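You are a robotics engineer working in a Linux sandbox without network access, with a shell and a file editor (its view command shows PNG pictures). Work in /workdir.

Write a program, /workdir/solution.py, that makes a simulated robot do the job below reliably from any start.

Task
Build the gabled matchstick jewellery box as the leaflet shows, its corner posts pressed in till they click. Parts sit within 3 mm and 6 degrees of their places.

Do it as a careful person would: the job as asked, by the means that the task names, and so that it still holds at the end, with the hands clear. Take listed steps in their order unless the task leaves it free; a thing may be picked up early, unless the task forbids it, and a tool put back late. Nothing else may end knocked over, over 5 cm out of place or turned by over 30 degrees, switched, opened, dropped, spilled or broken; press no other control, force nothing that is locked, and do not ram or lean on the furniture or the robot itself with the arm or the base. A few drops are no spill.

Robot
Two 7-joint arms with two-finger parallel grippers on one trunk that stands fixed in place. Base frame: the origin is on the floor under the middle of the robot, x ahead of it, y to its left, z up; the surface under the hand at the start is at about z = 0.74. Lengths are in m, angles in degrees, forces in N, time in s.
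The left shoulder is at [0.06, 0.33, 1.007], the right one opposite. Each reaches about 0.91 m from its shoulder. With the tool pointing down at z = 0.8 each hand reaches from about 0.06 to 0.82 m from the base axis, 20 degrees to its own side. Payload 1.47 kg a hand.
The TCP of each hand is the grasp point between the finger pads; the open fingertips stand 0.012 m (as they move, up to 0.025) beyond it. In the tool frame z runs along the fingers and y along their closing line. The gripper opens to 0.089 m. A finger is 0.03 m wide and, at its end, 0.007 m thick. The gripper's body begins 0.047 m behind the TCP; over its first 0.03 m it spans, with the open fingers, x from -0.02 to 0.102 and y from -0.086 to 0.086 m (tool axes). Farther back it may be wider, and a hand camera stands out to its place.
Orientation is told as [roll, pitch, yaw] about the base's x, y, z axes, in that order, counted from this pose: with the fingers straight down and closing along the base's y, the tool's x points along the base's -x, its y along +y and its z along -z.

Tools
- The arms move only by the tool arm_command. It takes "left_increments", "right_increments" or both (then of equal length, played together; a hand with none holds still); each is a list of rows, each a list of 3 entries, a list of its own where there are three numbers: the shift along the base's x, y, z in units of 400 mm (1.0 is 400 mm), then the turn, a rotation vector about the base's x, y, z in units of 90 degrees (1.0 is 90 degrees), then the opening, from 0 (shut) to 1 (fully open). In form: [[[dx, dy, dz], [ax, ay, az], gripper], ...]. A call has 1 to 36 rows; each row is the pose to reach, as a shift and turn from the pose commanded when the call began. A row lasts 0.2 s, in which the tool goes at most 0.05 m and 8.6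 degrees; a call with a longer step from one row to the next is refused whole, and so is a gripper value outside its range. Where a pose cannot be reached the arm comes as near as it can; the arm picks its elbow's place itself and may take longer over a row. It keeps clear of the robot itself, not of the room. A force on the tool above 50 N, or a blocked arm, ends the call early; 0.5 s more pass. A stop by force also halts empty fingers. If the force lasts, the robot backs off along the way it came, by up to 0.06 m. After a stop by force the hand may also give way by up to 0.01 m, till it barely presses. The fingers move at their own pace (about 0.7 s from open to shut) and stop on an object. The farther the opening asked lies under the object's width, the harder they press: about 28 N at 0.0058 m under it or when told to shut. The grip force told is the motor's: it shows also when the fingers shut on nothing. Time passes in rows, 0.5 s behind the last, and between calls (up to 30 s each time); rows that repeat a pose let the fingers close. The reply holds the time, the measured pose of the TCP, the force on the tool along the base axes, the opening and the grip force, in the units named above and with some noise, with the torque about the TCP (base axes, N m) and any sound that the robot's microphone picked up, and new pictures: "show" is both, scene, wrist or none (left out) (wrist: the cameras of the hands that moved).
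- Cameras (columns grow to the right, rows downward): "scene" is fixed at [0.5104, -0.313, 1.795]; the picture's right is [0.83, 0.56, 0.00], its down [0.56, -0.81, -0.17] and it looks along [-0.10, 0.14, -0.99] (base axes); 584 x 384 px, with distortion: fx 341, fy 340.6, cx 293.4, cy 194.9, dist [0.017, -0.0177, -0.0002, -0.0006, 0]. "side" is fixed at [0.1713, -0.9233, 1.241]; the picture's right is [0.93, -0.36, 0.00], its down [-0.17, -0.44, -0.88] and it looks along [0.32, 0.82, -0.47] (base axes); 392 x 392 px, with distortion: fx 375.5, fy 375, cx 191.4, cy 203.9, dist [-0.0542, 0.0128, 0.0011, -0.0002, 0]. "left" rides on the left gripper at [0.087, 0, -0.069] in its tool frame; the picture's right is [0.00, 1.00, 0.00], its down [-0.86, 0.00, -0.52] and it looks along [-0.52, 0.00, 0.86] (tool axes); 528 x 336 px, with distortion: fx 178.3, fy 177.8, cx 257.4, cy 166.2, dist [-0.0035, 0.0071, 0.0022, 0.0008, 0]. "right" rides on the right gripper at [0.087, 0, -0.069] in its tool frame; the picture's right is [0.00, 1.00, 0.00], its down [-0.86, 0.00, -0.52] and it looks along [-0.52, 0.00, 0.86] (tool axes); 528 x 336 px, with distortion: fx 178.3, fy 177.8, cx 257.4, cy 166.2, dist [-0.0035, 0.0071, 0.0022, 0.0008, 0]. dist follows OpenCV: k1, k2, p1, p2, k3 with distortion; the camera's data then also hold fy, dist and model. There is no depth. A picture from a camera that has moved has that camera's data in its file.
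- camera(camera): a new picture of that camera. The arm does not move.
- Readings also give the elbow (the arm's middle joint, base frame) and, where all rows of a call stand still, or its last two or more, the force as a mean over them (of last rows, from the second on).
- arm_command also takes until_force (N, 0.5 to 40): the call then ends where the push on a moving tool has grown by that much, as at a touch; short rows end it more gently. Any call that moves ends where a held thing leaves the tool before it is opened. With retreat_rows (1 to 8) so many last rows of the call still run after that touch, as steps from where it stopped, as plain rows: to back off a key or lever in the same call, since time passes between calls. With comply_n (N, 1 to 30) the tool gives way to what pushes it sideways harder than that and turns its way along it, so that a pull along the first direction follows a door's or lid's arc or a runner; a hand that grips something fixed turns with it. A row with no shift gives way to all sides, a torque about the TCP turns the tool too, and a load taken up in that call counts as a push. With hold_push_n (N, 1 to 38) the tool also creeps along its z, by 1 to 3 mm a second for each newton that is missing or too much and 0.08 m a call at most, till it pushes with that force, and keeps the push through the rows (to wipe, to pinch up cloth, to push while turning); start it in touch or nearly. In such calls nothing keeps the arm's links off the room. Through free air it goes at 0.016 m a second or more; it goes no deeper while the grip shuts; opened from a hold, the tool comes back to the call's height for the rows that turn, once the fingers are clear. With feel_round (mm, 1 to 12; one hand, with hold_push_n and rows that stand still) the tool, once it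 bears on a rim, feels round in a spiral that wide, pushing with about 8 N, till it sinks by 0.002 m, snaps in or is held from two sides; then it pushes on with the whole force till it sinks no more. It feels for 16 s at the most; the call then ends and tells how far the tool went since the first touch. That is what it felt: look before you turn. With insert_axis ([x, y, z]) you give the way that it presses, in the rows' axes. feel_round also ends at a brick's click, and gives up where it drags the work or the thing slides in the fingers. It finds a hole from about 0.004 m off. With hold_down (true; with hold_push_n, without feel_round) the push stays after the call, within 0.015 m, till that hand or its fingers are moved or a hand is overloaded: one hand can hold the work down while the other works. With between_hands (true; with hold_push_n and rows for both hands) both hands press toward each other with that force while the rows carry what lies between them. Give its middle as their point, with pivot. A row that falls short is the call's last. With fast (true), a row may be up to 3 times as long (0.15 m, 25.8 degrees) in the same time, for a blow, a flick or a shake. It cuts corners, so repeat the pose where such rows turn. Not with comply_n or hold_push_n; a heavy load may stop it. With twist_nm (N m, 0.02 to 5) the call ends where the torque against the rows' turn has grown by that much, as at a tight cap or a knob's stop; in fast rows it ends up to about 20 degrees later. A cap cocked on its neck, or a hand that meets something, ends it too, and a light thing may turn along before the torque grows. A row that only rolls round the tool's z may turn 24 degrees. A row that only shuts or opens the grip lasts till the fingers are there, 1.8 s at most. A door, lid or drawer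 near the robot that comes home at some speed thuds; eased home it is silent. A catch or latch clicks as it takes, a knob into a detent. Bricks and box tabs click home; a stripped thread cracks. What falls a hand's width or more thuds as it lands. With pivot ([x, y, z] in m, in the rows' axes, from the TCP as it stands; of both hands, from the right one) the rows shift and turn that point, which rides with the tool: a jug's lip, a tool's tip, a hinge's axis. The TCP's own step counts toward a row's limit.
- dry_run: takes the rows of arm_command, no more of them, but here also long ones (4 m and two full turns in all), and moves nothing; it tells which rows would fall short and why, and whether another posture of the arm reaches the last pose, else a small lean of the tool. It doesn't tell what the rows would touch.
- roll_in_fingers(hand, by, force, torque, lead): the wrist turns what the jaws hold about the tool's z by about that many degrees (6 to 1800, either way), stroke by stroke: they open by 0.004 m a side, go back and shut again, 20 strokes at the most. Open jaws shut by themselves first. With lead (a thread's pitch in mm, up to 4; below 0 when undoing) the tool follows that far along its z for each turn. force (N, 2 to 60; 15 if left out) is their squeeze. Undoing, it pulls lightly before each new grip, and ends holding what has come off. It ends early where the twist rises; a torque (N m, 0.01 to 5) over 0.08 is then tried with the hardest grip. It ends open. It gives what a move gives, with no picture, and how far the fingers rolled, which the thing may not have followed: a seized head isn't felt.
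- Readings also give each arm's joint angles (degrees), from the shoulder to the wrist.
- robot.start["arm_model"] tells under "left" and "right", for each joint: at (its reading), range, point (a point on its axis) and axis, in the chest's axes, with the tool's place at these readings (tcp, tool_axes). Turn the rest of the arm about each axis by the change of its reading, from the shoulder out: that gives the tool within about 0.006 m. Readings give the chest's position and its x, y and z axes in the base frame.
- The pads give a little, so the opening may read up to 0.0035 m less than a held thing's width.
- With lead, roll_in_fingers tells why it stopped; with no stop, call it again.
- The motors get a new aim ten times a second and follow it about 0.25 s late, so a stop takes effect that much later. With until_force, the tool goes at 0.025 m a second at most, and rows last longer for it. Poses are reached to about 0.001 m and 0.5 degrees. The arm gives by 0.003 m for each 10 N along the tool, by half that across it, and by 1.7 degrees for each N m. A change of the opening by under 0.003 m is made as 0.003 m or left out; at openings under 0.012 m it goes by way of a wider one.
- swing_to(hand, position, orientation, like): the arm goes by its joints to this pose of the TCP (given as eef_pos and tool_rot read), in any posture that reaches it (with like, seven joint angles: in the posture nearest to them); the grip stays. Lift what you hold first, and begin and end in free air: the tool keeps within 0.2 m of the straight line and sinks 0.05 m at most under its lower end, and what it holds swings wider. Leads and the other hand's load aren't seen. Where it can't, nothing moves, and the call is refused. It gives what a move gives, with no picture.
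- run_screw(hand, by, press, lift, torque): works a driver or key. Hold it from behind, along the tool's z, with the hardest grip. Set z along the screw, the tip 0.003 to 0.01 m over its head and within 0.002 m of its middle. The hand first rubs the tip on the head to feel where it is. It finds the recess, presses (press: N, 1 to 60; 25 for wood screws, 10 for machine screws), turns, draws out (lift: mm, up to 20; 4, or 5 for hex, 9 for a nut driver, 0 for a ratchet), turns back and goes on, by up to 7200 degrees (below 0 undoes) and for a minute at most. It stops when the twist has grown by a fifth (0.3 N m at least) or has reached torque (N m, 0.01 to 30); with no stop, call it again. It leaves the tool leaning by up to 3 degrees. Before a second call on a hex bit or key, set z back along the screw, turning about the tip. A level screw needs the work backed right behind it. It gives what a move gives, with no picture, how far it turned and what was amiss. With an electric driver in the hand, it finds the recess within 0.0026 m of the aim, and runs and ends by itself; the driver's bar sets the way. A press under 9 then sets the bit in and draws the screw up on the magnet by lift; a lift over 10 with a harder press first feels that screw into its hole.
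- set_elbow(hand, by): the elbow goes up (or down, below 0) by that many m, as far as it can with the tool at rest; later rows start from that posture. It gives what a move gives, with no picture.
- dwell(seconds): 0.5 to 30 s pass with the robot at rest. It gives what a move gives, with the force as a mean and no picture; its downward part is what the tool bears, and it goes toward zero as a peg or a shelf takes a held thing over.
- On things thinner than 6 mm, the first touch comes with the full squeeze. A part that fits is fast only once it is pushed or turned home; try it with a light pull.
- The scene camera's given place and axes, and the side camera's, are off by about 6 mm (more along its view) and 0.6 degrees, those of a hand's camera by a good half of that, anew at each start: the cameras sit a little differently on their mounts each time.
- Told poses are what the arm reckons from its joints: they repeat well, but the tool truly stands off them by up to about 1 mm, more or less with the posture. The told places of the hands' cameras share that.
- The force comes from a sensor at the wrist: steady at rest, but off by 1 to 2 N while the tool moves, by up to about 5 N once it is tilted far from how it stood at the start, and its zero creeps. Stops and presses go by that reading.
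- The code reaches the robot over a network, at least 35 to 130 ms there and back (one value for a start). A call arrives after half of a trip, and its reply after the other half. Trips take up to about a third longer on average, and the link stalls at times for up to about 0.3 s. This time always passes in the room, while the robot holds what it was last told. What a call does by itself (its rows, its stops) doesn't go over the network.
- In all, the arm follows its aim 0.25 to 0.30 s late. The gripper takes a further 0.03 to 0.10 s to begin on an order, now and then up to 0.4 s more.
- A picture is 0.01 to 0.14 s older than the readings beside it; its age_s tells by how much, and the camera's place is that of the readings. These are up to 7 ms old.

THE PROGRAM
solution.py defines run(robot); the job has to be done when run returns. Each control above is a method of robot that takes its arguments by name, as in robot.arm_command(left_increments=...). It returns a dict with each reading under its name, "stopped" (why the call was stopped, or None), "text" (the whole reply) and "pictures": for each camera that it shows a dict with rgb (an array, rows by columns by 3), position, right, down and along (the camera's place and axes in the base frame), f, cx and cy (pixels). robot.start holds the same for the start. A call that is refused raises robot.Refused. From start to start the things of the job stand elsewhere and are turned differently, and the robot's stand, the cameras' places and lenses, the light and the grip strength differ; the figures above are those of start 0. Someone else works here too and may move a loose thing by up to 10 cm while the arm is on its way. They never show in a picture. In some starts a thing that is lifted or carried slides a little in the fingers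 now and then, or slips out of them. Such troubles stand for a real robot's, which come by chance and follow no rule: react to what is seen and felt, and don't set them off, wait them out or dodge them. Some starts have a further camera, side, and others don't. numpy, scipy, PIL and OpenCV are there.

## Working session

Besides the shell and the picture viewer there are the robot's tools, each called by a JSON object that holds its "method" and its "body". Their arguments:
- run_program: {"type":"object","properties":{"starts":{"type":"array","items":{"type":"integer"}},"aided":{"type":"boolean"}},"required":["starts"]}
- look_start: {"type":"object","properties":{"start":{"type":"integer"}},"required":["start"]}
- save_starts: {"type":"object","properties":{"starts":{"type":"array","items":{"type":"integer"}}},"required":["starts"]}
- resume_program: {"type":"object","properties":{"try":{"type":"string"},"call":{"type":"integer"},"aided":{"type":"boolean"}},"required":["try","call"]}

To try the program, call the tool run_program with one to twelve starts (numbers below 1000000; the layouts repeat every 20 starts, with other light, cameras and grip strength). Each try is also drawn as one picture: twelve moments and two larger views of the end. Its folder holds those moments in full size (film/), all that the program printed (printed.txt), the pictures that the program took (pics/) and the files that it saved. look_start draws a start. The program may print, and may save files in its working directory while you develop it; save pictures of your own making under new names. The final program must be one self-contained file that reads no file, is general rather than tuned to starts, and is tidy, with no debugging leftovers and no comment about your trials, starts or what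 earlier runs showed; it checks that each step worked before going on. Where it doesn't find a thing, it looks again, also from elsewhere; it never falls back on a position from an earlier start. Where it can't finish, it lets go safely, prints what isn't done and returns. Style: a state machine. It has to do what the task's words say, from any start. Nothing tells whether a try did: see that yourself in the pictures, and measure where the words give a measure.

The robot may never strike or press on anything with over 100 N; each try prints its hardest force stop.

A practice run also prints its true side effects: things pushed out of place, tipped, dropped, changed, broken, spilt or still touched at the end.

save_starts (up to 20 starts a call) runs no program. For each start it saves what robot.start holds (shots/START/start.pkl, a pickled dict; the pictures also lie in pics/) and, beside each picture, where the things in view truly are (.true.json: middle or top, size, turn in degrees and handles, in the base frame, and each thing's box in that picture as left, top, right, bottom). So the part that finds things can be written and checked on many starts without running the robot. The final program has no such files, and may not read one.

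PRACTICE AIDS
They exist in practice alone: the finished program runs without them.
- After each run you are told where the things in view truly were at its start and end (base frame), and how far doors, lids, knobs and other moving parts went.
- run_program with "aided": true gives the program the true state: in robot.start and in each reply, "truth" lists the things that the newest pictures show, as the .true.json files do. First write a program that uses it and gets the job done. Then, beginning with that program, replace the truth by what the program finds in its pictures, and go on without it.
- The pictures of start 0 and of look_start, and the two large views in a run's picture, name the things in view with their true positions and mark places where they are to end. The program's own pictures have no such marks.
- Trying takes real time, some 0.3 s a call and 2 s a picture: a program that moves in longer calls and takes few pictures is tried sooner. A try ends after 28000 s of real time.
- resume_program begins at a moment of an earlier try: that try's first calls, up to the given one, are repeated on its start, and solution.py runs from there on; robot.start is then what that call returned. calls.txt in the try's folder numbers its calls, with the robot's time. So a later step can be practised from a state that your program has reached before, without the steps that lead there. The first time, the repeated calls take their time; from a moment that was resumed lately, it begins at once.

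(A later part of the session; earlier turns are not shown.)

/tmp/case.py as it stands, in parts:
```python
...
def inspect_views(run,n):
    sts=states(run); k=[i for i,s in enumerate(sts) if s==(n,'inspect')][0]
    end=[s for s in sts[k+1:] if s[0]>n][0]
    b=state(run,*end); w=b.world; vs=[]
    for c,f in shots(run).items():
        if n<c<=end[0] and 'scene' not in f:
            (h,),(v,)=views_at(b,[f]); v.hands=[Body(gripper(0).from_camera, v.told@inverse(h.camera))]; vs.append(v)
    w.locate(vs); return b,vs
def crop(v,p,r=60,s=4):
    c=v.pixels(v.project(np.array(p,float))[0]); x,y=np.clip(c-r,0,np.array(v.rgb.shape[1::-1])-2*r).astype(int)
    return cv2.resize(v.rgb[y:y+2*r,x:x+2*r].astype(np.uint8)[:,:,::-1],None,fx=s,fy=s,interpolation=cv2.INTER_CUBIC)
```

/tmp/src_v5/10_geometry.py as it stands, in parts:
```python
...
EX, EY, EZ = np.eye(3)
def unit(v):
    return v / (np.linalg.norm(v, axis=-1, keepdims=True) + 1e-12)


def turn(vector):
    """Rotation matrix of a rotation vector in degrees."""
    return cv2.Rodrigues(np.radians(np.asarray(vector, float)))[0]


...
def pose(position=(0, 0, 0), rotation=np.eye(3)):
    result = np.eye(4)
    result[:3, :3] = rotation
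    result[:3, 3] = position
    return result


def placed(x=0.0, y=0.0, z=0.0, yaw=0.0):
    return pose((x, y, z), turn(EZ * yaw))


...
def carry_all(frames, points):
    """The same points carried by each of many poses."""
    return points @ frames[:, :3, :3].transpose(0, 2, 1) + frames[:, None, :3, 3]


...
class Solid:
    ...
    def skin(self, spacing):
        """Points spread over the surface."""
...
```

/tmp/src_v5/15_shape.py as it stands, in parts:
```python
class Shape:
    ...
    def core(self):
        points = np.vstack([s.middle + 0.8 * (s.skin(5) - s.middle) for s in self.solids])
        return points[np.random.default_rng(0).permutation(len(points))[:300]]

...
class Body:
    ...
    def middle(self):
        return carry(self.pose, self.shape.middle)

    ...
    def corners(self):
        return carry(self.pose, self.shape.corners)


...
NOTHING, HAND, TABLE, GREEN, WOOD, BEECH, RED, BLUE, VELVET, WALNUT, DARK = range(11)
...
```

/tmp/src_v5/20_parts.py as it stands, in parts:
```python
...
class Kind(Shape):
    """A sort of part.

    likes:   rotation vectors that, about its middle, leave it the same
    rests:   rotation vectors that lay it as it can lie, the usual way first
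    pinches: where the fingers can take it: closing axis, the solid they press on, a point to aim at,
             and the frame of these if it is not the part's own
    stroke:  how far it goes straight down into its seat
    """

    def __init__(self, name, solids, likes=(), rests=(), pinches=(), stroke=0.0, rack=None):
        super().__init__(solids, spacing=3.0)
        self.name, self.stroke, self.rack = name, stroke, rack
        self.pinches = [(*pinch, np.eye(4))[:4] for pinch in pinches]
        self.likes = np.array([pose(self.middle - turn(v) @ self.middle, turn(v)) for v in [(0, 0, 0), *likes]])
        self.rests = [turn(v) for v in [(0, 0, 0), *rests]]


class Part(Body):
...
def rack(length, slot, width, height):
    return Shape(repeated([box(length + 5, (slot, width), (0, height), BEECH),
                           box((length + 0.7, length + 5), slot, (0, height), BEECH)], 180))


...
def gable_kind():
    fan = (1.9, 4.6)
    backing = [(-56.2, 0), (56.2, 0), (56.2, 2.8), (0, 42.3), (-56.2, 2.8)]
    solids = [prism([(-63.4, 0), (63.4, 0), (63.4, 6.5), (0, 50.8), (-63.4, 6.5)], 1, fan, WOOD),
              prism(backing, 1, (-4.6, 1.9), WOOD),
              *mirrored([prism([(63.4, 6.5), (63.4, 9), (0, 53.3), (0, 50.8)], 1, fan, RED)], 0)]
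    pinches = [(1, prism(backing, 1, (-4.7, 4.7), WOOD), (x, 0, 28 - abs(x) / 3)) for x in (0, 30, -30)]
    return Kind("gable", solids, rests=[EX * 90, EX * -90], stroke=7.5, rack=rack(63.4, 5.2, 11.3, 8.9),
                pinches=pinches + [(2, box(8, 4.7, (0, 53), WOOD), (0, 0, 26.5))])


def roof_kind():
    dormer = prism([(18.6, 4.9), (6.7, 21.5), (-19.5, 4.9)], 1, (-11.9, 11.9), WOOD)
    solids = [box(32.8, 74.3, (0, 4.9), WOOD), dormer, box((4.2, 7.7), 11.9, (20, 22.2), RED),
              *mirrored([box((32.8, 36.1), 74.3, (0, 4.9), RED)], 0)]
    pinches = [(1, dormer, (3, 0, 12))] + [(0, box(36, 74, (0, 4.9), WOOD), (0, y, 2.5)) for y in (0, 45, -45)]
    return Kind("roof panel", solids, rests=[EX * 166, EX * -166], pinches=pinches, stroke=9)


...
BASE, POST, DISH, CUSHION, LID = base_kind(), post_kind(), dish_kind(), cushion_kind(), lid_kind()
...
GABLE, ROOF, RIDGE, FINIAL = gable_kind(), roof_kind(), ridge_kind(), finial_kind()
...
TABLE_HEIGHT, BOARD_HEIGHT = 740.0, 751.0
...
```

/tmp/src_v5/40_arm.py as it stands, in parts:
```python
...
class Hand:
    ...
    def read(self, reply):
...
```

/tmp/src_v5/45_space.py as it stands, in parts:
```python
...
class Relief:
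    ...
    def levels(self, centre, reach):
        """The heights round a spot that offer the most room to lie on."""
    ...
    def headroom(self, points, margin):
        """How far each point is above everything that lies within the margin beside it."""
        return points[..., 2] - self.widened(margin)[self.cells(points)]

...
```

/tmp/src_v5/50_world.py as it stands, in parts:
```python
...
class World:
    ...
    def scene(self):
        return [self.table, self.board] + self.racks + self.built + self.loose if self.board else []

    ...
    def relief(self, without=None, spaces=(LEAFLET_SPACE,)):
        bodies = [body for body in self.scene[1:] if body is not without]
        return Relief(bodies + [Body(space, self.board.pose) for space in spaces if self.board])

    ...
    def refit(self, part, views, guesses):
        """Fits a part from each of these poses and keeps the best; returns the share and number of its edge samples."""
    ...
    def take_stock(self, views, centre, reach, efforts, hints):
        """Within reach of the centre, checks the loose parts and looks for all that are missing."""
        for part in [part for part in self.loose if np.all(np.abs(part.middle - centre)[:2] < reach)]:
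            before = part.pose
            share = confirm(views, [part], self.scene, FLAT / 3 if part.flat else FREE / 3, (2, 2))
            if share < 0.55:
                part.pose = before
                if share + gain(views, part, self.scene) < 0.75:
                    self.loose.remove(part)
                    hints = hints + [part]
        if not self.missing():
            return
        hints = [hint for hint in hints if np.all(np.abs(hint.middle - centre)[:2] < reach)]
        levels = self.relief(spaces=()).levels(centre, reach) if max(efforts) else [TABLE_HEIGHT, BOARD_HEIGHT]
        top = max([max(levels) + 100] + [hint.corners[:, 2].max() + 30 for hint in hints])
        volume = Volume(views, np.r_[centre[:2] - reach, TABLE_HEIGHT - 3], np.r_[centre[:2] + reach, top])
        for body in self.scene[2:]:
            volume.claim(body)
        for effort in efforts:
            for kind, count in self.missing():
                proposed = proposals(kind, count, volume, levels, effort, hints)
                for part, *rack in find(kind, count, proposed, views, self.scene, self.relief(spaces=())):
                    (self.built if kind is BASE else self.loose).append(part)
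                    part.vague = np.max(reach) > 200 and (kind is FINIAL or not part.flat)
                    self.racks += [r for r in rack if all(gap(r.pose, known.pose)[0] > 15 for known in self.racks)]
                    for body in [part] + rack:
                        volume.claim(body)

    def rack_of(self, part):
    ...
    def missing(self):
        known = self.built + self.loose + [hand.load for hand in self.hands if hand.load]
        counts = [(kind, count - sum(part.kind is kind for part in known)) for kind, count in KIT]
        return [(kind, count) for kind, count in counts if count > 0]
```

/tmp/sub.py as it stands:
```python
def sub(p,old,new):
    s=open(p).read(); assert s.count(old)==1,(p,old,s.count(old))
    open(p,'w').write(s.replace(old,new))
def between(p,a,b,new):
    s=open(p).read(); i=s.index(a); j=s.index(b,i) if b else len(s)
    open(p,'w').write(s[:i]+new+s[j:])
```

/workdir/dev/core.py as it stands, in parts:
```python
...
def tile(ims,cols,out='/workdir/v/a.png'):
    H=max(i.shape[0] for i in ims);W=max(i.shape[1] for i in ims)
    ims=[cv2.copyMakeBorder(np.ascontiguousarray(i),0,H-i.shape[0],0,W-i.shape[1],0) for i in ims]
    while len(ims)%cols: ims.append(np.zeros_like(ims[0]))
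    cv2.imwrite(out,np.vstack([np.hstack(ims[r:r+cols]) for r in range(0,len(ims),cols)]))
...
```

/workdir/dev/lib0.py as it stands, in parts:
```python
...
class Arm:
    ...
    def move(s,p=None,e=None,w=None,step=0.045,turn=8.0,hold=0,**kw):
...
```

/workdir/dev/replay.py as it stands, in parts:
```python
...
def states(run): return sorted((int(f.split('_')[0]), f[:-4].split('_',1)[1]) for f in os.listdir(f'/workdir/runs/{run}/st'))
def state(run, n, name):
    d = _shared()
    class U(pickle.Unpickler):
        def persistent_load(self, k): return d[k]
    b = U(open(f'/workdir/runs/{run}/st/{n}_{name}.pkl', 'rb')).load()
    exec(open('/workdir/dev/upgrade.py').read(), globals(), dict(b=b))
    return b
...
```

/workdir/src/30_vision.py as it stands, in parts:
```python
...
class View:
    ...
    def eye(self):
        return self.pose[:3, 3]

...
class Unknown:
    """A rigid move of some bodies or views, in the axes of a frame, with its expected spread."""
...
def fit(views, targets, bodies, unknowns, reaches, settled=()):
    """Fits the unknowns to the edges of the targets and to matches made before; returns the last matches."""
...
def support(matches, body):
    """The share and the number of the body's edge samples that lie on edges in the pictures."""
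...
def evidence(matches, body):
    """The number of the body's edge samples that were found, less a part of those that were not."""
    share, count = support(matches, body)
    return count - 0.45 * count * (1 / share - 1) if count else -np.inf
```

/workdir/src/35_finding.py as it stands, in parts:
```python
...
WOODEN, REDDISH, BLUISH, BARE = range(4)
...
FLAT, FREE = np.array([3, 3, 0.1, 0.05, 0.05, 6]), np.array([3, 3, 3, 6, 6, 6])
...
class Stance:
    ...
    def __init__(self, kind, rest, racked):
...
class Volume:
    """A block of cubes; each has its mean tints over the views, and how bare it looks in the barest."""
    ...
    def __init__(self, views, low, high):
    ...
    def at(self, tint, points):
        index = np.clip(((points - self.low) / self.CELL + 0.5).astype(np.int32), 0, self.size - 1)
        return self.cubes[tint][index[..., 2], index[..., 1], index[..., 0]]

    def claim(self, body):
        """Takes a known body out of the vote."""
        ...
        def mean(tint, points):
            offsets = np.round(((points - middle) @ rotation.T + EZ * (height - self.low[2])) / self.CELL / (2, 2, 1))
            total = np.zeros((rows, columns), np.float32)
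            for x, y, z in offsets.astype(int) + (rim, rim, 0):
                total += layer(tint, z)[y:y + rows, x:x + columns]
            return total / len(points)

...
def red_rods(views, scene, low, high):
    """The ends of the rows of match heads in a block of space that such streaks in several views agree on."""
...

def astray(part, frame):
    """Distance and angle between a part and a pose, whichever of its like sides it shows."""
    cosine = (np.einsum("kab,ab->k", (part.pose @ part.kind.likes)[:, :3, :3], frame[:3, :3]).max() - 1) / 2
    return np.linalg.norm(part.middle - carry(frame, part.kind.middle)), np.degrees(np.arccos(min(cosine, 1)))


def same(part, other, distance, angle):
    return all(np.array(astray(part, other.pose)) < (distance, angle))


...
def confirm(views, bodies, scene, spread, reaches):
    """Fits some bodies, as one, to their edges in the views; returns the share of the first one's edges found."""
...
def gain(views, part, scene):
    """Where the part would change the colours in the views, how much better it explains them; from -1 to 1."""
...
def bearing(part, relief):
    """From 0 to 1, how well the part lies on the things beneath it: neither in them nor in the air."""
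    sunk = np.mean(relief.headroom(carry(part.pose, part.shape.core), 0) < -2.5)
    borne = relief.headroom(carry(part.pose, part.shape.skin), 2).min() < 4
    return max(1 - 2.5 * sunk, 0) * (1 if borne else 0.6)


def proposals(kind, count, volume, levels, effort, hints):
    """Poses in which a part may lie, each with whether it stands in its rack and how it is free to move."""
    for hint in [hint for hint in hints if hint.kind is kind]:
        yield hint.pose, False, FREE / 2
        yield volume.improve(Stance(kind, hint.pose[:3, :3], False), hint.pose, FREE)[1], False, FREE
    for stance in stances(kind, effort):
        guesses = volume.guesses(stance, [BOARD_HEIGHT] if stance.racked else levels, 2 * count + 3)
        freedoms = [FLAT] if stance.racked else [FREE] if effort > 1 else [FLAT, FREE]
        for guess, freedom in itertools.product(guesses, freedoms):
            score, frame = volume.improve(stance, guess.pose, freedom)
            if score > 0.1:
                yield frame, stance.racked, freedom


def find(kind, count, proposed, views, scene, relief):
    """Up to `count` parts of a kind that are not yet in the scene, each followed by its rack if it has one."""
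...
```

View /workdir/v/a.png

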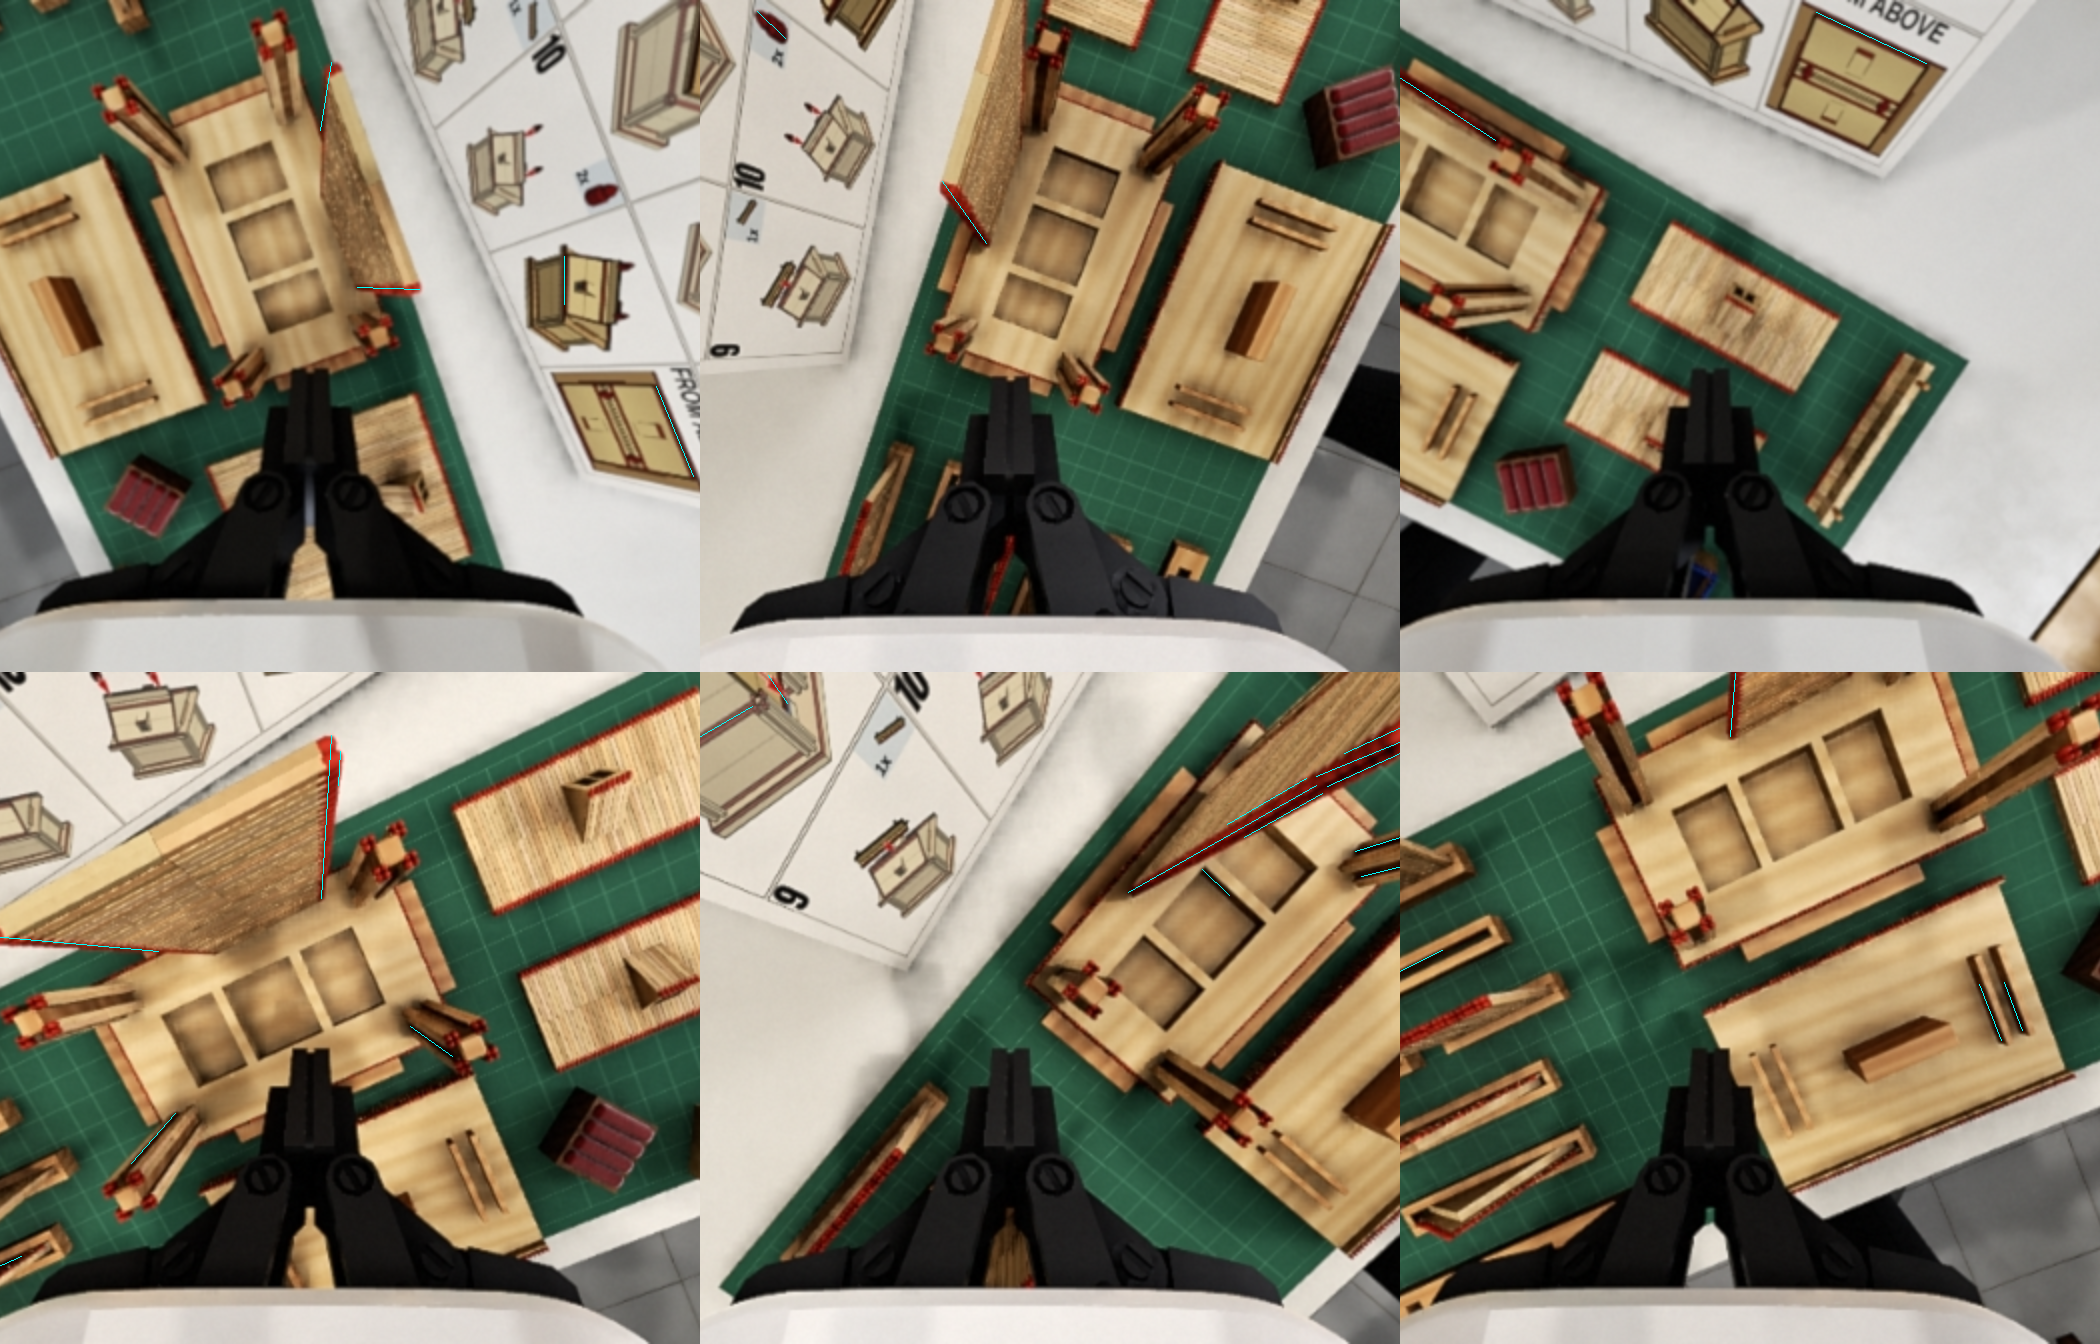

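```bash
cd /workdir && python - <<'E'
exec(open('/tmp/sub.py').read())
p='src/35_finding.py'
sub(p,'''def astray(part, frame):''','''def poses_along(kind, rod, volume, relief):
    """The likeliest poses in which one of the part's rows of match heads lies along the rod."""
    rows = [solid for solid in kind.solids if solid.paint == RED and solid.radius > 30]
    heading, length = unit(rod[1] - rod[0]), np.linalg.norm(rod[1] - rod[0])
    spins = Rotation.from_rotvec(np.outer(range(0, 360, 6), heading), degrees=True)
    frames = []
    for row, sign in itertools.product(rows, (1, -1)):
        way = np.linalg.svd(row.corners - row.middle)[2][0]
        spare = (np.ptp(row.corners @ way) - length) / 2
        rotations = (spins * Rotation.align_vectors([heading], [sign * way])[0]).as_matrix()
        frames += [pose(rod.mean(0) + heading * slide - rotation @ row.middle, rotation)
                   for slide in np.linspace(-spare, spare, 3) for rotation in rotations if spare > -10]
    if not frames:
        return []
    frames = np.array(frames)
    marks, cores = carry_all(frames, np.vstack([row.skin(12) for row in rows])), carry_all(frames, kind.core[:150])
    scores = ((0.1 + volume.at(REDDISH, marks).mean(1)) * (1 - volume.at(BARE, cores).mean(1)) ** 2
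              * (1 - np.mean(relief.headroom(cores, 0) < -2.5, 1)) ** 3)
    chosen = []
    for frame in frames[np.argsort(-scores)[:200]]:
        if len(chosen) < 5 and not any(same(Part(kind, frame), other, 8, 10) for other in chosen):
            chosen.append(Part(kind, frame))
    return chosen


def astray(part, frame):''')
E
cat > /tmp/t1.py <<'E'
exec(open('/tmp/case.py').read())
ims=[]
for run,n,p,f in (('027_start53',766,(530,75,790),survey_views),('027_start53',815,(530,75,790),survey_views),('027_start44',705,(571,72,790),survey_views),('027_start44',756,(571,72,790),survey_views),('027_start42',300,(790,-44,790),survey_views)):
    b,vs=f(run,n); w=b.world; c=w.board.pose[:3,3]; kind=w.missing()[0][0]
    rods=red_rods(vs,w.scene,c-(225,530,15),c+(225,530,220)); print(run,kind.name)
    vol=Volume(vs,np.r_[c[:2]-(225,530),737],np.r_[c[:2]+(225,530),940]); rel=w.relief(spaces=())
    for body in w.scene[2:]: vol.claim(body)
    t=time.time()
    for r in rods:
        print(r[0].round(),r[1].round(),np.linalg.norm(r[0]-r[1]).round())
        for k,part in enumerate(poses_along(kind,r,vol,rel)):
            g0=gain(vs,part,w.scene); share=confirm(vs,[part],w.scene,FREE,(4,3,2,1.5)); g=gain(vs,part,w.scene)
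            if share>0.4: print('    ',k,part.middle.round(),part.pose[2,:3],'g0 %.2f share %.2f gain %.2f bear %.2f'%(g0,share,g,bearing(part,rel)))
    print(time.time()-t)
E
python /tmp/t1.py 2>&1 | grep -v Warn
```

```text
027_start53 end wall
[523. 100. 764.] [556.  33. 765.] 74.0
     0 [571.  82. 767.] [-0.04 -0.99 -0.11] g0 0.47 share 0.90 gain 0.50 bear 1.00
     1 [571.  82. 767.] [-0.05  0.99  0.12] g0 0.16 share 0.91 gain 0.55 bear 1.00
     2 [566.  81. 786.] [-0.05 -0.8  -0.6 ] g0 -0.18 share 0.46 gain -0.23 bear 1.00
[588. 131. 770.] [605.  94. 773.] 41.0
     0 [562. 101. 766.] [ 0.04  0.99 -0.12] g0 0.41 share 0.60 gain 0.54 bear 1.00
     1 [571.  82. 767.] [-0.04  0.99  0.11] g0 0.52 share 0.90 gain 0.55 bear 1.00
     2 [562.  99. 771.] [0.04 1.   0.02] g0 0.22 share 0.51 gain 0.36 bear 1.00
     4 [571.  82. 767.] [-0.04  0.99  0.11] g0 0.13 share 0.91 gain 0.55 bear 1.00
[519. 105. 771.] [543.  35. 813.] 86.0
     0 [568.  84. 775.] [-0.18 -0.98  0.03] g0 0.06 share 0.52 gain 0.21 bear 1.00
[519. 106. 772.] [543.  48. 812.] 74.0
[521.  98. 785.] [543.  47. 816.] 64.0
[552.  19. 810.] [519. 100. 780.] 93.0
     0 [570.  82. 772.] [-0.07 -1.    0.02] g0 0.03 share 0.64 gain 0.28 bear 1.00
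     1 [572.  75. 775.] [-0.13 -0.99  0.05] g0 0.08 share 0.48 gain 0.18 bear 1.00
     2 [570.  82. 772.] [-0.06 -1.    0.02] g0 0.07 share 0.63 gain 0.29 bear 1.00
10.844651699066162
Traceback (most recent call last):
  File "/tmp/t1.py", line 4, in <module>
    b,vs=f(run,n); w=b.world; c=w.board.pose[:3,3]; kind=w.missing()[0][0]
                                                         ~~~~~~~~~~~^^^
IndexError: list index out of range
```

```bash
cd /workdir && python - <<'E'
exec(open('/tmp/sub.py').read())
p='src/35_finding.py'
sub(p,'''def proposals(kind, count, volume, levels, effort, hints):
    """Poses in which a part may lie, each with whether it stands in its rack and how it is free to move."""
''','''def proposals(kind, count, volume, relief, levels, effort, hints, rods):
    """Poses in which a part may lie, each with whether it stands in its rack and how it is free to move."""
    for rod in rods:
        yield from ((part.pose, False, FREE) for part in poses_along(kind, rod, volume, relief))
''')
p='src/50_world.py'
between(p,'''        levels = self.relief(spaces=()).levels(centre''','''                    (self.built if kind is BASE''','''        levels = self.relief(spaces=()).levels(centre, reach) if max(efforts) else [TABLE_HEIGHT, BOARD_HEIGHT]
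        top = max([max(levels) + 100] + [hint.corners[:, 2].max() + 30 for hint in hints])
        low, high = np.r_[centre[:2] - reach, TABLE_HEIGHT - 3], np.r_[centre[:2] + reach, top]
        volume = Volume(views, low, high)
        for body in self.scene[2:]:
            volume.claim(body)
        for effort in efforts:
            rods = red_rods(views, self.scene, low, high + 80 * EZ) if effort == 1 and self.missing() else []
            for kind, count in self.missing():
                relief = self.relief(spaces=())
                proposed = proposals(kind, count, volume, relief, levels, effort, hints, rods)
                for part, *rack in find(kind, count, proposed, views, self.scene, relief):
                    if len(kind.twins) > 1 and not rack:
                        self.refit(part, views, part.pose @ kind.twins)
''')
p='src/20_parts.py'
sub(p,'''    rests:   rotation vectors that lay''','''    twins:   moves after which it looks much the same, but is not
    rests:   rotation vectors that lay''')
sub(p,"def __init__(self, name, solids, likes=(), rests=(), pinches=(), stroke=0.0, rack=None):","def __init__(self, name, solids, likes=(), twins=(), rests=(), pinches=(), stroke=0.0, rack=None):")
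sub(p,'''        self.rests = [turn(v)''','''        self.twins = np.array([np.eye(4), *twins])
        self.rests = [turn(v)''')
sub(p,'''    return Kind("roof panel", solids, rests=''','''    twins = [placed(yaw=180), pose(EZ * 4.9, turn(EX * 180)), pose(EZ * 4.9, turn(EY * 180))]
    return Kind("roof panel", solids, twins=twins, rests=''')
sub(p,'''    return Kind("gable", solids, rests=[EX * 90, EX * -90], stroke=7.5, rack=rack(63.4, 5.2, 11.3, 8.9),
                pinches=''','''    return Kind("gable", solids, twins=[placed(yaw=180), placed(y=6.5, yaw=180)], rests=[EX * 90, EX * -90],
                stroke=7.5, rack=rack(63.4, 5.2, 11.3, 8.9), pinches=''')
E
for s in 46 56; do sed -n '/approach gable/,/approach roof/p' runs/027_start$s/log.txt | grep "approach\|HITCH\|pick\|INJ\|drags\|width\|verify g\|shove " | cut -c1-175 | sed 's/shift \[[^]]*\]//; s/  */ /g'; echo; done
```

```text
#836 2150s approach gable right cost 0.3 lean 0/0 w 9 open 25/25 at [434. 201. 778.] to [ 519. -148. 848.]
 pick gable share 0.84 col 0.87 off [0.11 0.09 0. ] [-0. -0. -0.01] true-seen [-0.4 -0.3 0.3] tilt 0 063_pick.jpg
 width 9.4 9.4
 INJECT drop of gable at [493. 107. 887.] moving [ 7. -18. 10.]
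 HITCH the gable has left the fingers
#871 2235s approach gable left cost 6.2 lean 4/49 w 53 open 69/71 at [523. 84. 763.] to [ 519. -148. 848.] RELAY
 pick gable share 0.90 col 0.95 off [0.13 0.26 0.05] [0.12 0.17 0.29] true-seen [-0.3 -0.7 -0.1] tilt 94 064_pick.jpg
 width 43.6 53.0
 HITCH the fingers did not close on the gable
#896 2320s approach gable left cost 9.6 lean 16/64 w 53 open 69/71 at [528. 81. 761.] to [ 519. -148. 848.] RELAY
 pick gable share 0.90 col 0.92 off [-0.46 -0.31 0.03] [0.22 0.48 0.26] true-seen [ 0.7 -0.8 0.1] tilt 101 065_pick.jpg
 width 29.5 53.0
 HITCH the fingers did not close on the gable
#922 2399s approach gable left cost 9.5 lean 24/70 w 53 open 69/71 at [542. 76. 758.] to [ 519. -148. 848.] RELAY
 pick gable share 0.96 col 0.95 off [-0.05 0.33 0.06] [ 0.7 -0.4 -0.1] true-seen [ 0.7 -0.8 -0.2] tilt 96 066_pick.jpg
 width 42.8 53.0
 HITCH the fingers did not close on the gable
#946 2474s approach gable left cost 10.3 lean 17/59 w 53 open 60/71 at [547. 74. 759.] to [ 519. -148. 848.] RELAY
 pick gable share 0.90 col 0.93 off [ 0.03 -0.16 0.02] [ 0.36 -0.63 -0.08] true-seen [ 0. -1.7 0.1] tilt 97 067_pick.jpg
 width 42.5 53.0
 HITCH the fingers did not close on the gable
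#971 2571s approach gable right cost 7.3 lean 16/59 w 53 open 60/71 at [551. 72. 761.] to [ 519. -148. 848.] RELAY
 pick gable share 0.72 col 0.94 off [ 0.22 -0.15 0.05] [0.46 0.61 0.53] true-seen [ 0.2 -1.3 0.2] tilt 90 068_pick.jpg
 width 54.4 53.0
 width 9.4 9.4
 verify gable share 0.94 col 0.00 off [-0.11 -0.28 -0.4 ] [-0.13 -0.38 0.03] true-seen [-0.3 -0.6 0.4] tilt 0 071_verify.jpg
#1033 2721s approach gable right cost 0.4 lean 0/0 w 9 open 25/25 at [382. 201. 778.] to [517. -1. 848.]
 pick gable share 0.86 col 0.86 off [0.02 0.29 0. ] [-0. 0. -0.17] true-seen [-0.3 -1.2 0.3] tilt 0 072_pick.jpg
 width 9.4 9.4
 verify gable share 0.94 col 0.00 off [ 0.41 0.03 -0.23] [ 0.19 0.26 -0.32] true-seen [-1.3 0.1 0.2] tilt 0 075_verify.jpg
#1082 2831s approach roof panel right cost 4.7 lean 10/25 w 24 open 40/40 at [ 561. -309. 762.] to [549. -75. 869.]

#772 2035s approach gable right cost 0.4 lean 0/0 w 9 open 25/25 at [383. 150. 778.] to [519. -51. 847.]
 pick gable share 0.78 col 0.80 off [-0.01 -0.1 0. ] [-0. 0. -0.23] true-seen [-0.6 0.5 0.4] tilt 0 050_pick.jpg
 width 9.1 9.4
 INJECT drop of gable at [390. 143. 851.] moving [ 17. -17. 8.]
 HITCH the gable has left the fingers
#805 2111s approach gable left cost 1.6 lean 0/0 w 9 open 25/25 at [434. 150. 778.] to [519. -51. 847.]
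 pick gable share 0.86 col 0.85 off [ 0.17 -0.03 0. ] [ 0. -0. -0.18] true-seen [0.1 0. 0.3] tilt 0 051_pick.jpg
 width 9.1 9.4
 INJECT drop of gable at [487. 72. 868.] moving [ 5. -10. 6.]
 HITCH the gable has left the fingers
#843 2229s approach gable left cost 5.2 lean 0/61 w 53 open 69/71 at [401. 145. 764.] to [519. -51. 847.] RELAY
 pick gable share 0.82 col 0.89 off [ 0.05 -0.01 -0.02] [-0.08 -0.3 0. ] true-seen [ 0.3 -0.2 1.1] tilt 90 052_pick.jpg
 width 54.300000000000004 53.0
 width 9.1 9.4
 HITCH there is no way over for the gable
 HITCH there is no way over for the gable
 HITCH there is no way over for the gable
#928 2423s approach gable left cost 6.8 lean 10/36 w 53 open 69/71 at [412. -16. 756.] to [ 519. -200. 847.] RELAY
 pick gable share 0.82 col 0.93 off [-0.38 -0.27 -0.05] [ 0.23 0.46 -0.1 ] true-seen [0.3 0.4 0.5] tilt 90 055_pick.jpg
 width 54.300000000000004 53.0
 width 9.1 9.4
 verify gable share 0.86 col 0.00 off [ 0.6 0.31 -0.56] [ 0.18 -0.23 -0.13] true-seen [-0.1 0.6 0.3] tilt 0 064_verify.jpg
 drags left gable [448.36 39.21 758.85] [-76. -48. 0.] [0. 0. 0.] [ 0.43 -0.06 -0.9 ] 20
#1083 2906s approach gable right cost 9.2 lean 10/48 w 53 open 69/71 at [447. 34. 757.] to [519. -52. 847.] RELAY
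 pick gable share 0.92 col 0.94 off [-0.03 0.43 0. ] [-0.99 1.62 -0.48] true-seen [-0.4 -0. 0.8] tilt 98 065_pick.jpg
 width 54.300000000000004 53.0
 width 9.1 9.4
 HITCH the gable did not go in
#1331 3611s approach gable left cost 8.6 lean 20/50 w 53 open 69/71 at [383. -64. 756.] to [518. -51. 847.] RELAY
 pick gable share 0.83 col 0.96 off [ 0.35 -0.61 0.06] [0.59 0.69 0.02] true-seen [-0.7 0.9 0.4] tilt 90 087_pick.jpg
 width 42.4 53.0
 HITCH the fingers did not close on the gable
#1361 3695s approach gable right cost 8.3 lean 10/51 w 53 open 69/71 at [380. -69. 755.] to [518. -51. 847.] RELAY
 pick gable share 0.95 col 0.93 off [ 0.36 -0.02 0.03] [-1. 1. -0.16] true-seen [-0.5 0.8 0.6] tilt 90 088_pick.jpg
 width 42.4 53.0
 HITCH the fingers did not close on the gable
#1385 3765s approach gable right cost 8.6 lean 20/49 w 53 open 69/71 at [379. -70. 756.] to [518. -51. 847.] RELAY
 pick gable share 0.82 col 0.96 off [ 0.33 -0.44 0.05] [ 0.71 0.49 -0.05] true-seen [-1. 1.2 0.4] tilt 90 089_pick.jpg
 width 42.4 53.0
 HITCH the fingers did not close on the gable
#1410 3832s approach gable left cost 6.3 lean 2/44 w 53 open 64/71 at [375. -72. 755.] to [518. -51. 847.] RELAY
 pick gable share 0.85 col 0.95 off [0.22 0.18 0.08] [-0.37 0.53 -0.18] true-seen [-0. 0.4 0.4] tilt 90 090_pick.jpg
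 width 42.4 53.0
 HITCH the fingers did not close on the gable
#1439 3911s approach gable right cost 5.1 lean 0/41 w 53 open 69/71 at [371. -75. 756.] to [518. -51. 847.] RELAY
 pick gable share 0.81 col 0.95 off [0.22 0.33 0.04] [ 0.26 -0.6 -0.11] true-seen [-0.6 -0.1 0.4] tilt 90 091_pick.jpg
 width 42.4 53.0
 HITCH the fingers did not close on the gable
#1462 3974s approach gable right cost 5.0 lean 2/54 w 53 open 69/71 at [367. -78. 756.] to [518. -51. 847.] RELAY
 pick gable share 0.96 col 0.94 off [0.18 0.06 0.04] [-0.98 0.53 -0.15] true-seen [0.1 0.1 0.4] tilt 90 092_pick.jpg
 width 54.300000000000004 53.0
 width 9.1 9.4
 verify gable share 0.66 col 0.00 off [ 0.69 -0.7 -0.14] [ 0.01 0.23 -0.16] true-seen [-0.1 0.6 0.2] tilt 0 100_verify.jpg
#1558 4229s approach roof panel right cost 4.2 lean 0/35 w 24 open 40/40 at [ 549. -351. 762.] to [ 549. -125. 869.]
```

```bash
cd /workdir && sed -n '/^#1083/,/^#1331/p' runs/027_start56/log.txt | grep -v "^#\|carrier" | cut -c1-175 | sed 's/  */ /g' | head -24; ls runs/027_start56 | grep -v jpg
```

```text
 pick gable share 0.92 col 0.94 off [-0.03 0.43 0. ] [-0.99 1.62 -0.48] shift [-2.25 0.15 -0.52] true-seen [-0.4 -0. 0.8] tilt 98 065_pick.jpg
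 width 54.300000000000004 53.0
 width 9.1 9.4
 measure share 0.57 n 221 slide [ 1. 0.3 1.1 0.2 -0.4 0.1] off [ 0.33 -1.49 22.79] [ 0.01 0.52 -0.11] true-seen [0.2 1.2 1.3] tilt 1 066_measure.jpg
 slid [ 2.77 0.4 -1.28 0.19 -0.78 -0.08] 0.5218579234972678 False (0, 0) 100.25
 measure share 0.52 n 190 slide [-0. -0. 0. 0.1 0. 0. ] off [ 2.02 -0.19 12.4 ] [0.07 0.3 0.11] true-seen [-2.6 0.8 -0.2] tilt 0 067_measure.jpg
 measure share 0.48 n 170 slide [ 0.3 -0. -0.6 0. 0.2 0. ] off [ 0.65 0.24 10.23] [-0.01 -0.17 0.12] true-seen [-2.3 1.4 -1. ] tilt 0 068_measure.jpg
 insert h 7.94 F [ 0.3 -0.2 3. ] M [0.02 0.2 0.01] lat [ 0.08 -0.03]
 measure share 0.48 n 172 slide [-0.2 -0.1 0.6 0.1 -0. -0. ] off [-0.52 -0.26 10.81] [0.08 0.19 0.1 ] true-seen [-1.9 0.8 -0.6] tilt 0 069_measure.jpg
 insert h 7.27 F [0.1 0.4 2.7] M [-0.09 0.21 0.03] lat [-0.29 0.21]
 measure share 0.48 n 171 slide [-0.1 0.2 0.1 0.1 0.3 0. ] off [ 0.39 -0.08 11.31] [ 0.01 -0.19 0.03] true-seen [-2.6 1.2 -1.1] tilt 0 070_measure.jpg
 insert h 7.87 F [ 0.5 -0.2 1.7] M [0. 0.25 0.02] lat [ 0.3 -0.34]
 measure share 0.48 n 169 slide [-0. 0.1 0. 0.1 0.3 -0. ] off [ 0.49 -0.19 11.1 ] [ 0.09 -0.27 0. ] true-seen [-2.5 1.4 -0.8] tilt 0 071_measure.jpg
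 insert h 7.17 F [1. 0.2 2.4] M [-0.03 0.24 0.02] lat [-0.99 -0.05]
 measure share 0.49 n 177 slide [-0.1 -0. -0. 0.1 0.3 0. ] off [-1.26 -0.02 11.91] [ 0.1 0.23 -0.08] true-seen [-2.6 1. -0.7] tilt 1 072_measure.jpg
 insert h 7.27 F [ 0. -1.2 2.2] M [0.08 0.19 0. ] lat [0.45 0.13]
 slid [-1.27 -0.07 1.79 0.3 0.61 0.15] 0.5210084033613446 False (np.float64(94.74999999999999), np.float64(0.4903581267217631)) 97.05000000000001
 measure share 0.51 n 180 slide [-0. 0. 0.2 0.1 -0.2 -0. ] off [-0.96 0.27 9.29] [ 0.41 0.15 -0.28] true-seen [-0.8 0.7 1. ] tilt 1 073_measure.jpg
 insert h 6.93 F [-0.1 0.5 2.1] M [ 0.06 -0.02 -0.01] lat [ 0.24 -0.8 ]
 slid [ 0.97 0.08 -1.8 0.2 -0.33 -0.04] 0.5149700598802395 True (np.float64(57.75), np.float64(0.4325153374233129)) 87.09999999999998
 measure share 0.50 n 167 slide [ 0.1 0. -0.1 0.1 -0. 0. ] off [ 1.66 -0.6 13.65] [ 0.05 -0.02 -0.15] true-seen [-2.4 0.8 -1.5] tilt 1 074_measure.jpg
 measure share 0.46 n 148 slide [ 0.3 0.2 0.4 0.1 -0.4 0.1] off [-0.27 -0.09 10.02] [ 0.01 0.36 -0.13] true-seen [-2.6 1.2 -0.9] tilt 1 075_measure.jpg
 insert h 7.48 F [0.4 0. 2.1] M [ 0. 0.19 -0.01] lat [-0.12 -0.29]
 measure share 0.49 n 157 slide [ 0.5 0.1 0.1 0.1 -0.4 0.1] off [ 0.04 -0.12 11.39] [-0.03 0.2 -0.15] true-seen [-2.9 1.2 -1.3] tilt 1 076_measure.jpg
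calls.txt
film
film.png
log.txt
pics
printed.txt
solution.py
st
```

```bash
cd /workdir && cat > /tmp/t1.py <<'E'
exec(open('/tmp/case.py').read())
import re
ims=[]
for run in sorted(os.listdir('runs')):
    if run[:3] not in ('024','027'): continue
    sts=states(run); log=open(f'runs/{run}/log.txt').read()
    for n,name in re.findall(r'#(\d+) \d+s approach (gable) [^\n]* w 53',log):
        n=int(n); prev=[s for s in sts if s[0]<n and s[1] in('inspect','survey')][-1]
        if prev[1]!='inspect': continue
        try: b,vs=inspect_views(run,prev[0])
        except Exception as e: print(run,n,e); continue
        w=b.world; at=state(run,n,'approach').job.part
        ps=[p for p in w.loose if p.kind is GABLE and np.linalg.norm(p.middle-at.middle)<5]
        if not ps: continue
        part=ps[0]; out=[]; g=part.pose@GABLE.twins
        for f in g:
            part.pose=f; ms=fit(vs,[part],w.scene,[Unknown([part],FREE/3,pose(part.middle))],(4,2.5,1.5))
            out.append('up %.0f z %.1f ev %.0f sh %.2f gain %.2f'%(part.pose[2,1],part.middle[2],evidence(ms,part),support(ms,part)[0],gain(vs,part,w.scene)))
        print(run,n,len(vs),' | '.join(out),flush=True)
        if run=='027_start56' and n in(1083,843,928,1331): ims+=[crop(v,part.middle,70,3) for v in vs[:3]]
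tile(ims,3)
E
python /tmp/t1.py 2>&1 | grep -v Warn
```

```text
027_start41 955 3 up 1 z 766.8 ev 538 sh 0.95 gain 0.95 | up -1 z 772.6 ev 447 sh 0.75 gain 0.95 | up -1 z 773.2 ev 448 sh 0.75 gain 0.95
027_start44 1279 3 up 1 z 764.0 ev 501 sh 0.96 gain 0.93 | up -1 z 770.0 ev 416 sh 0.78 gain 0.94 | up -1 z 770.4 ev 416 sh 0.78 gain 0.94
027_start46 871 3 up -1 z 763.1 ev 730 sh 0.96 gain 0.94 | up 1 z 756.5 ev 608 sh 0.92 gain 0.93 | up 1 z 756.3 ev 611 sh 0.92 gain 0.93
027_start46 896 3 up -1 z 760.8 ev 621 sh 0.94 gain 0.92 | up 1 z 753.9 ev 529 sh 0.90 gain 0.89 | up 1 z 753.5 ev 551 sh 0.90 gain 0.89
027_start46 922 3 up -1 z 758.1 ev 601 sh 0.95 gain 0.93 | up 1 z 751.9 ev 472 sh 0.88 gain 0.93 | up 1 z 751.3 ev 465 sh 0.88 gain 0.93
027_start46 946 3 up -1 z 758.9 ev 554 sh 0.92 gain 0.94 | up 1 z 752.7 ev 382 sh 0.76 gain 0.93 | up 1 z 751.7 ev 396 sh 0.78 gain 0.93
027_start46 971 3 up -1 z 760.9 ev 536 sh 0.91 gain 0.94 | up 1 z 754.9 ev 396 sh 0.80 gain 0.94 | up 1 z 753.5 ev 396 sh 0.79 gain 0.94
027_start50 823 3 up 1 z 766.8 ev 617 sh 0.97 gain 0.94 | up -1 z 772.7 ev 521 sh 0.78 gain 0.94 | up -1 z 773.4 ev 521 sh 0.78 gain 0.94
027_start53 1330 3 up -1 z 765.4 ev 279 sh 0.62 gain 0.58 | up 1 z 762.7 ev 324 sh 0.71 gain 0.53 | up 1 z 759.9 ev 336 sh 0.73 gain 0.56
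027_start53 1352 3 up -1 z 765.2 ev 501 sh 0.86 gain 0.51 | up 1 z 759.4 ev 309 sh 0.67 gain 0.50 | up 1 z 758.5 ev 361 sh 0.79 gain 0.49
027_start53 1374 3 up -1 z 764.8 ev 499 sh 0.78 gain 0.52 | up 1 z 759.0 ev 346 sh 0.70 gain 0.50 | up 1 z 758.2 ev 341 sh 0.70 gain 0.49
027_start53 1493 3 up 1 z 764.4 ev 431 sh 0.91 gain 0.86 | up -1 z 770.1 ev 393 sh 0.76 gain 0.87 | up -1 z 770.8 ev 376 sh 0.74 gain 0.87
027_start56 843 3 up 1 z 763.9 ev 572 sh 0.96 gain 0.91 | up -1 z 769.9 ev 490 sh 0.80 gain 0.92 | up -1 z 770.4 ev 487 sh 0.80 gain 0.91
027_start56 928 3 up 1 z 755.3 ev 545 sh 0.97 gain 0.97 | up -1 z 761.1 ev 388 sh 0.70 gain 0.98 | up -1 z 761.7 ev 392 sh 0.70 gain 0.98
027_start56 1083 3 up 1 z 757.1 ev 545 sh 0.96 gain 0.98 | up -1 z 763.2 ev 449 sh 0.76 gain 0.98 | up -1 z 763.6 ev 442 sh 0.76 gain 0.97
027_start56 1331 3 up -1 z 755.5 ev 702 sh 0.97 gain 0.96 | up 1 z 749.2 ev 535 sh 0.91 gain 0.95 | up 1 z 748.7 ev 534 sh 0.91 gain 0.95
027_start56 1361 3 up -1 z 755.3 ev 566 sh 0.94 gain 0.96 | up 1 z 749.6 ev 461 sh 0.90 gain 0.96 | up 1 z 749.0 ev 462 sh 0.90 gain 0.96
027_start56 1385 3 up -1 z 755.3 ev 610 sh 0.94 gain 0.96 | up 1 z 749.4 ev 441 sh 0.85 gain 0.96 | up 1 z 749.0 ev 446 sh 0.85 gain 0.97
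027_start56 1410 3 up -1 z 755.4 ev 626 sh 0.92 gain 0.97 | up 1 z 749.5 ev 447 sh 0.85 gain 0.97 | up 1 z 749.2 ev 443 sh 0.85 gain 0.97
027_start56 1439 3 up -1 z 755.2 ev 558 sh 0.94 gain 0.96 | up 1 z 749.4 ev 461 sh 0.90 gain 0.96 | up 1 z 748.8 ev 448 sh 0.89 gain 0.96
027_start56 1462 3 up -1 z 755.5 ev 626 sh 0.94 gain 0.96 | up 1 z 749.6 ev 450 sh 0.86 gain 0.96 | up 1 z 749.2 ev 449 sh 0.85 gain 0.97
027_start58 964 3 up 1 z 764.1 ev 532 sh 0.95 gain 0.93 | up -1 z 770.2 ev 425 sh 0.71 gain 0.92 | up -1 z 770.6 ev 431 sh 0.72 gain 0.92
```

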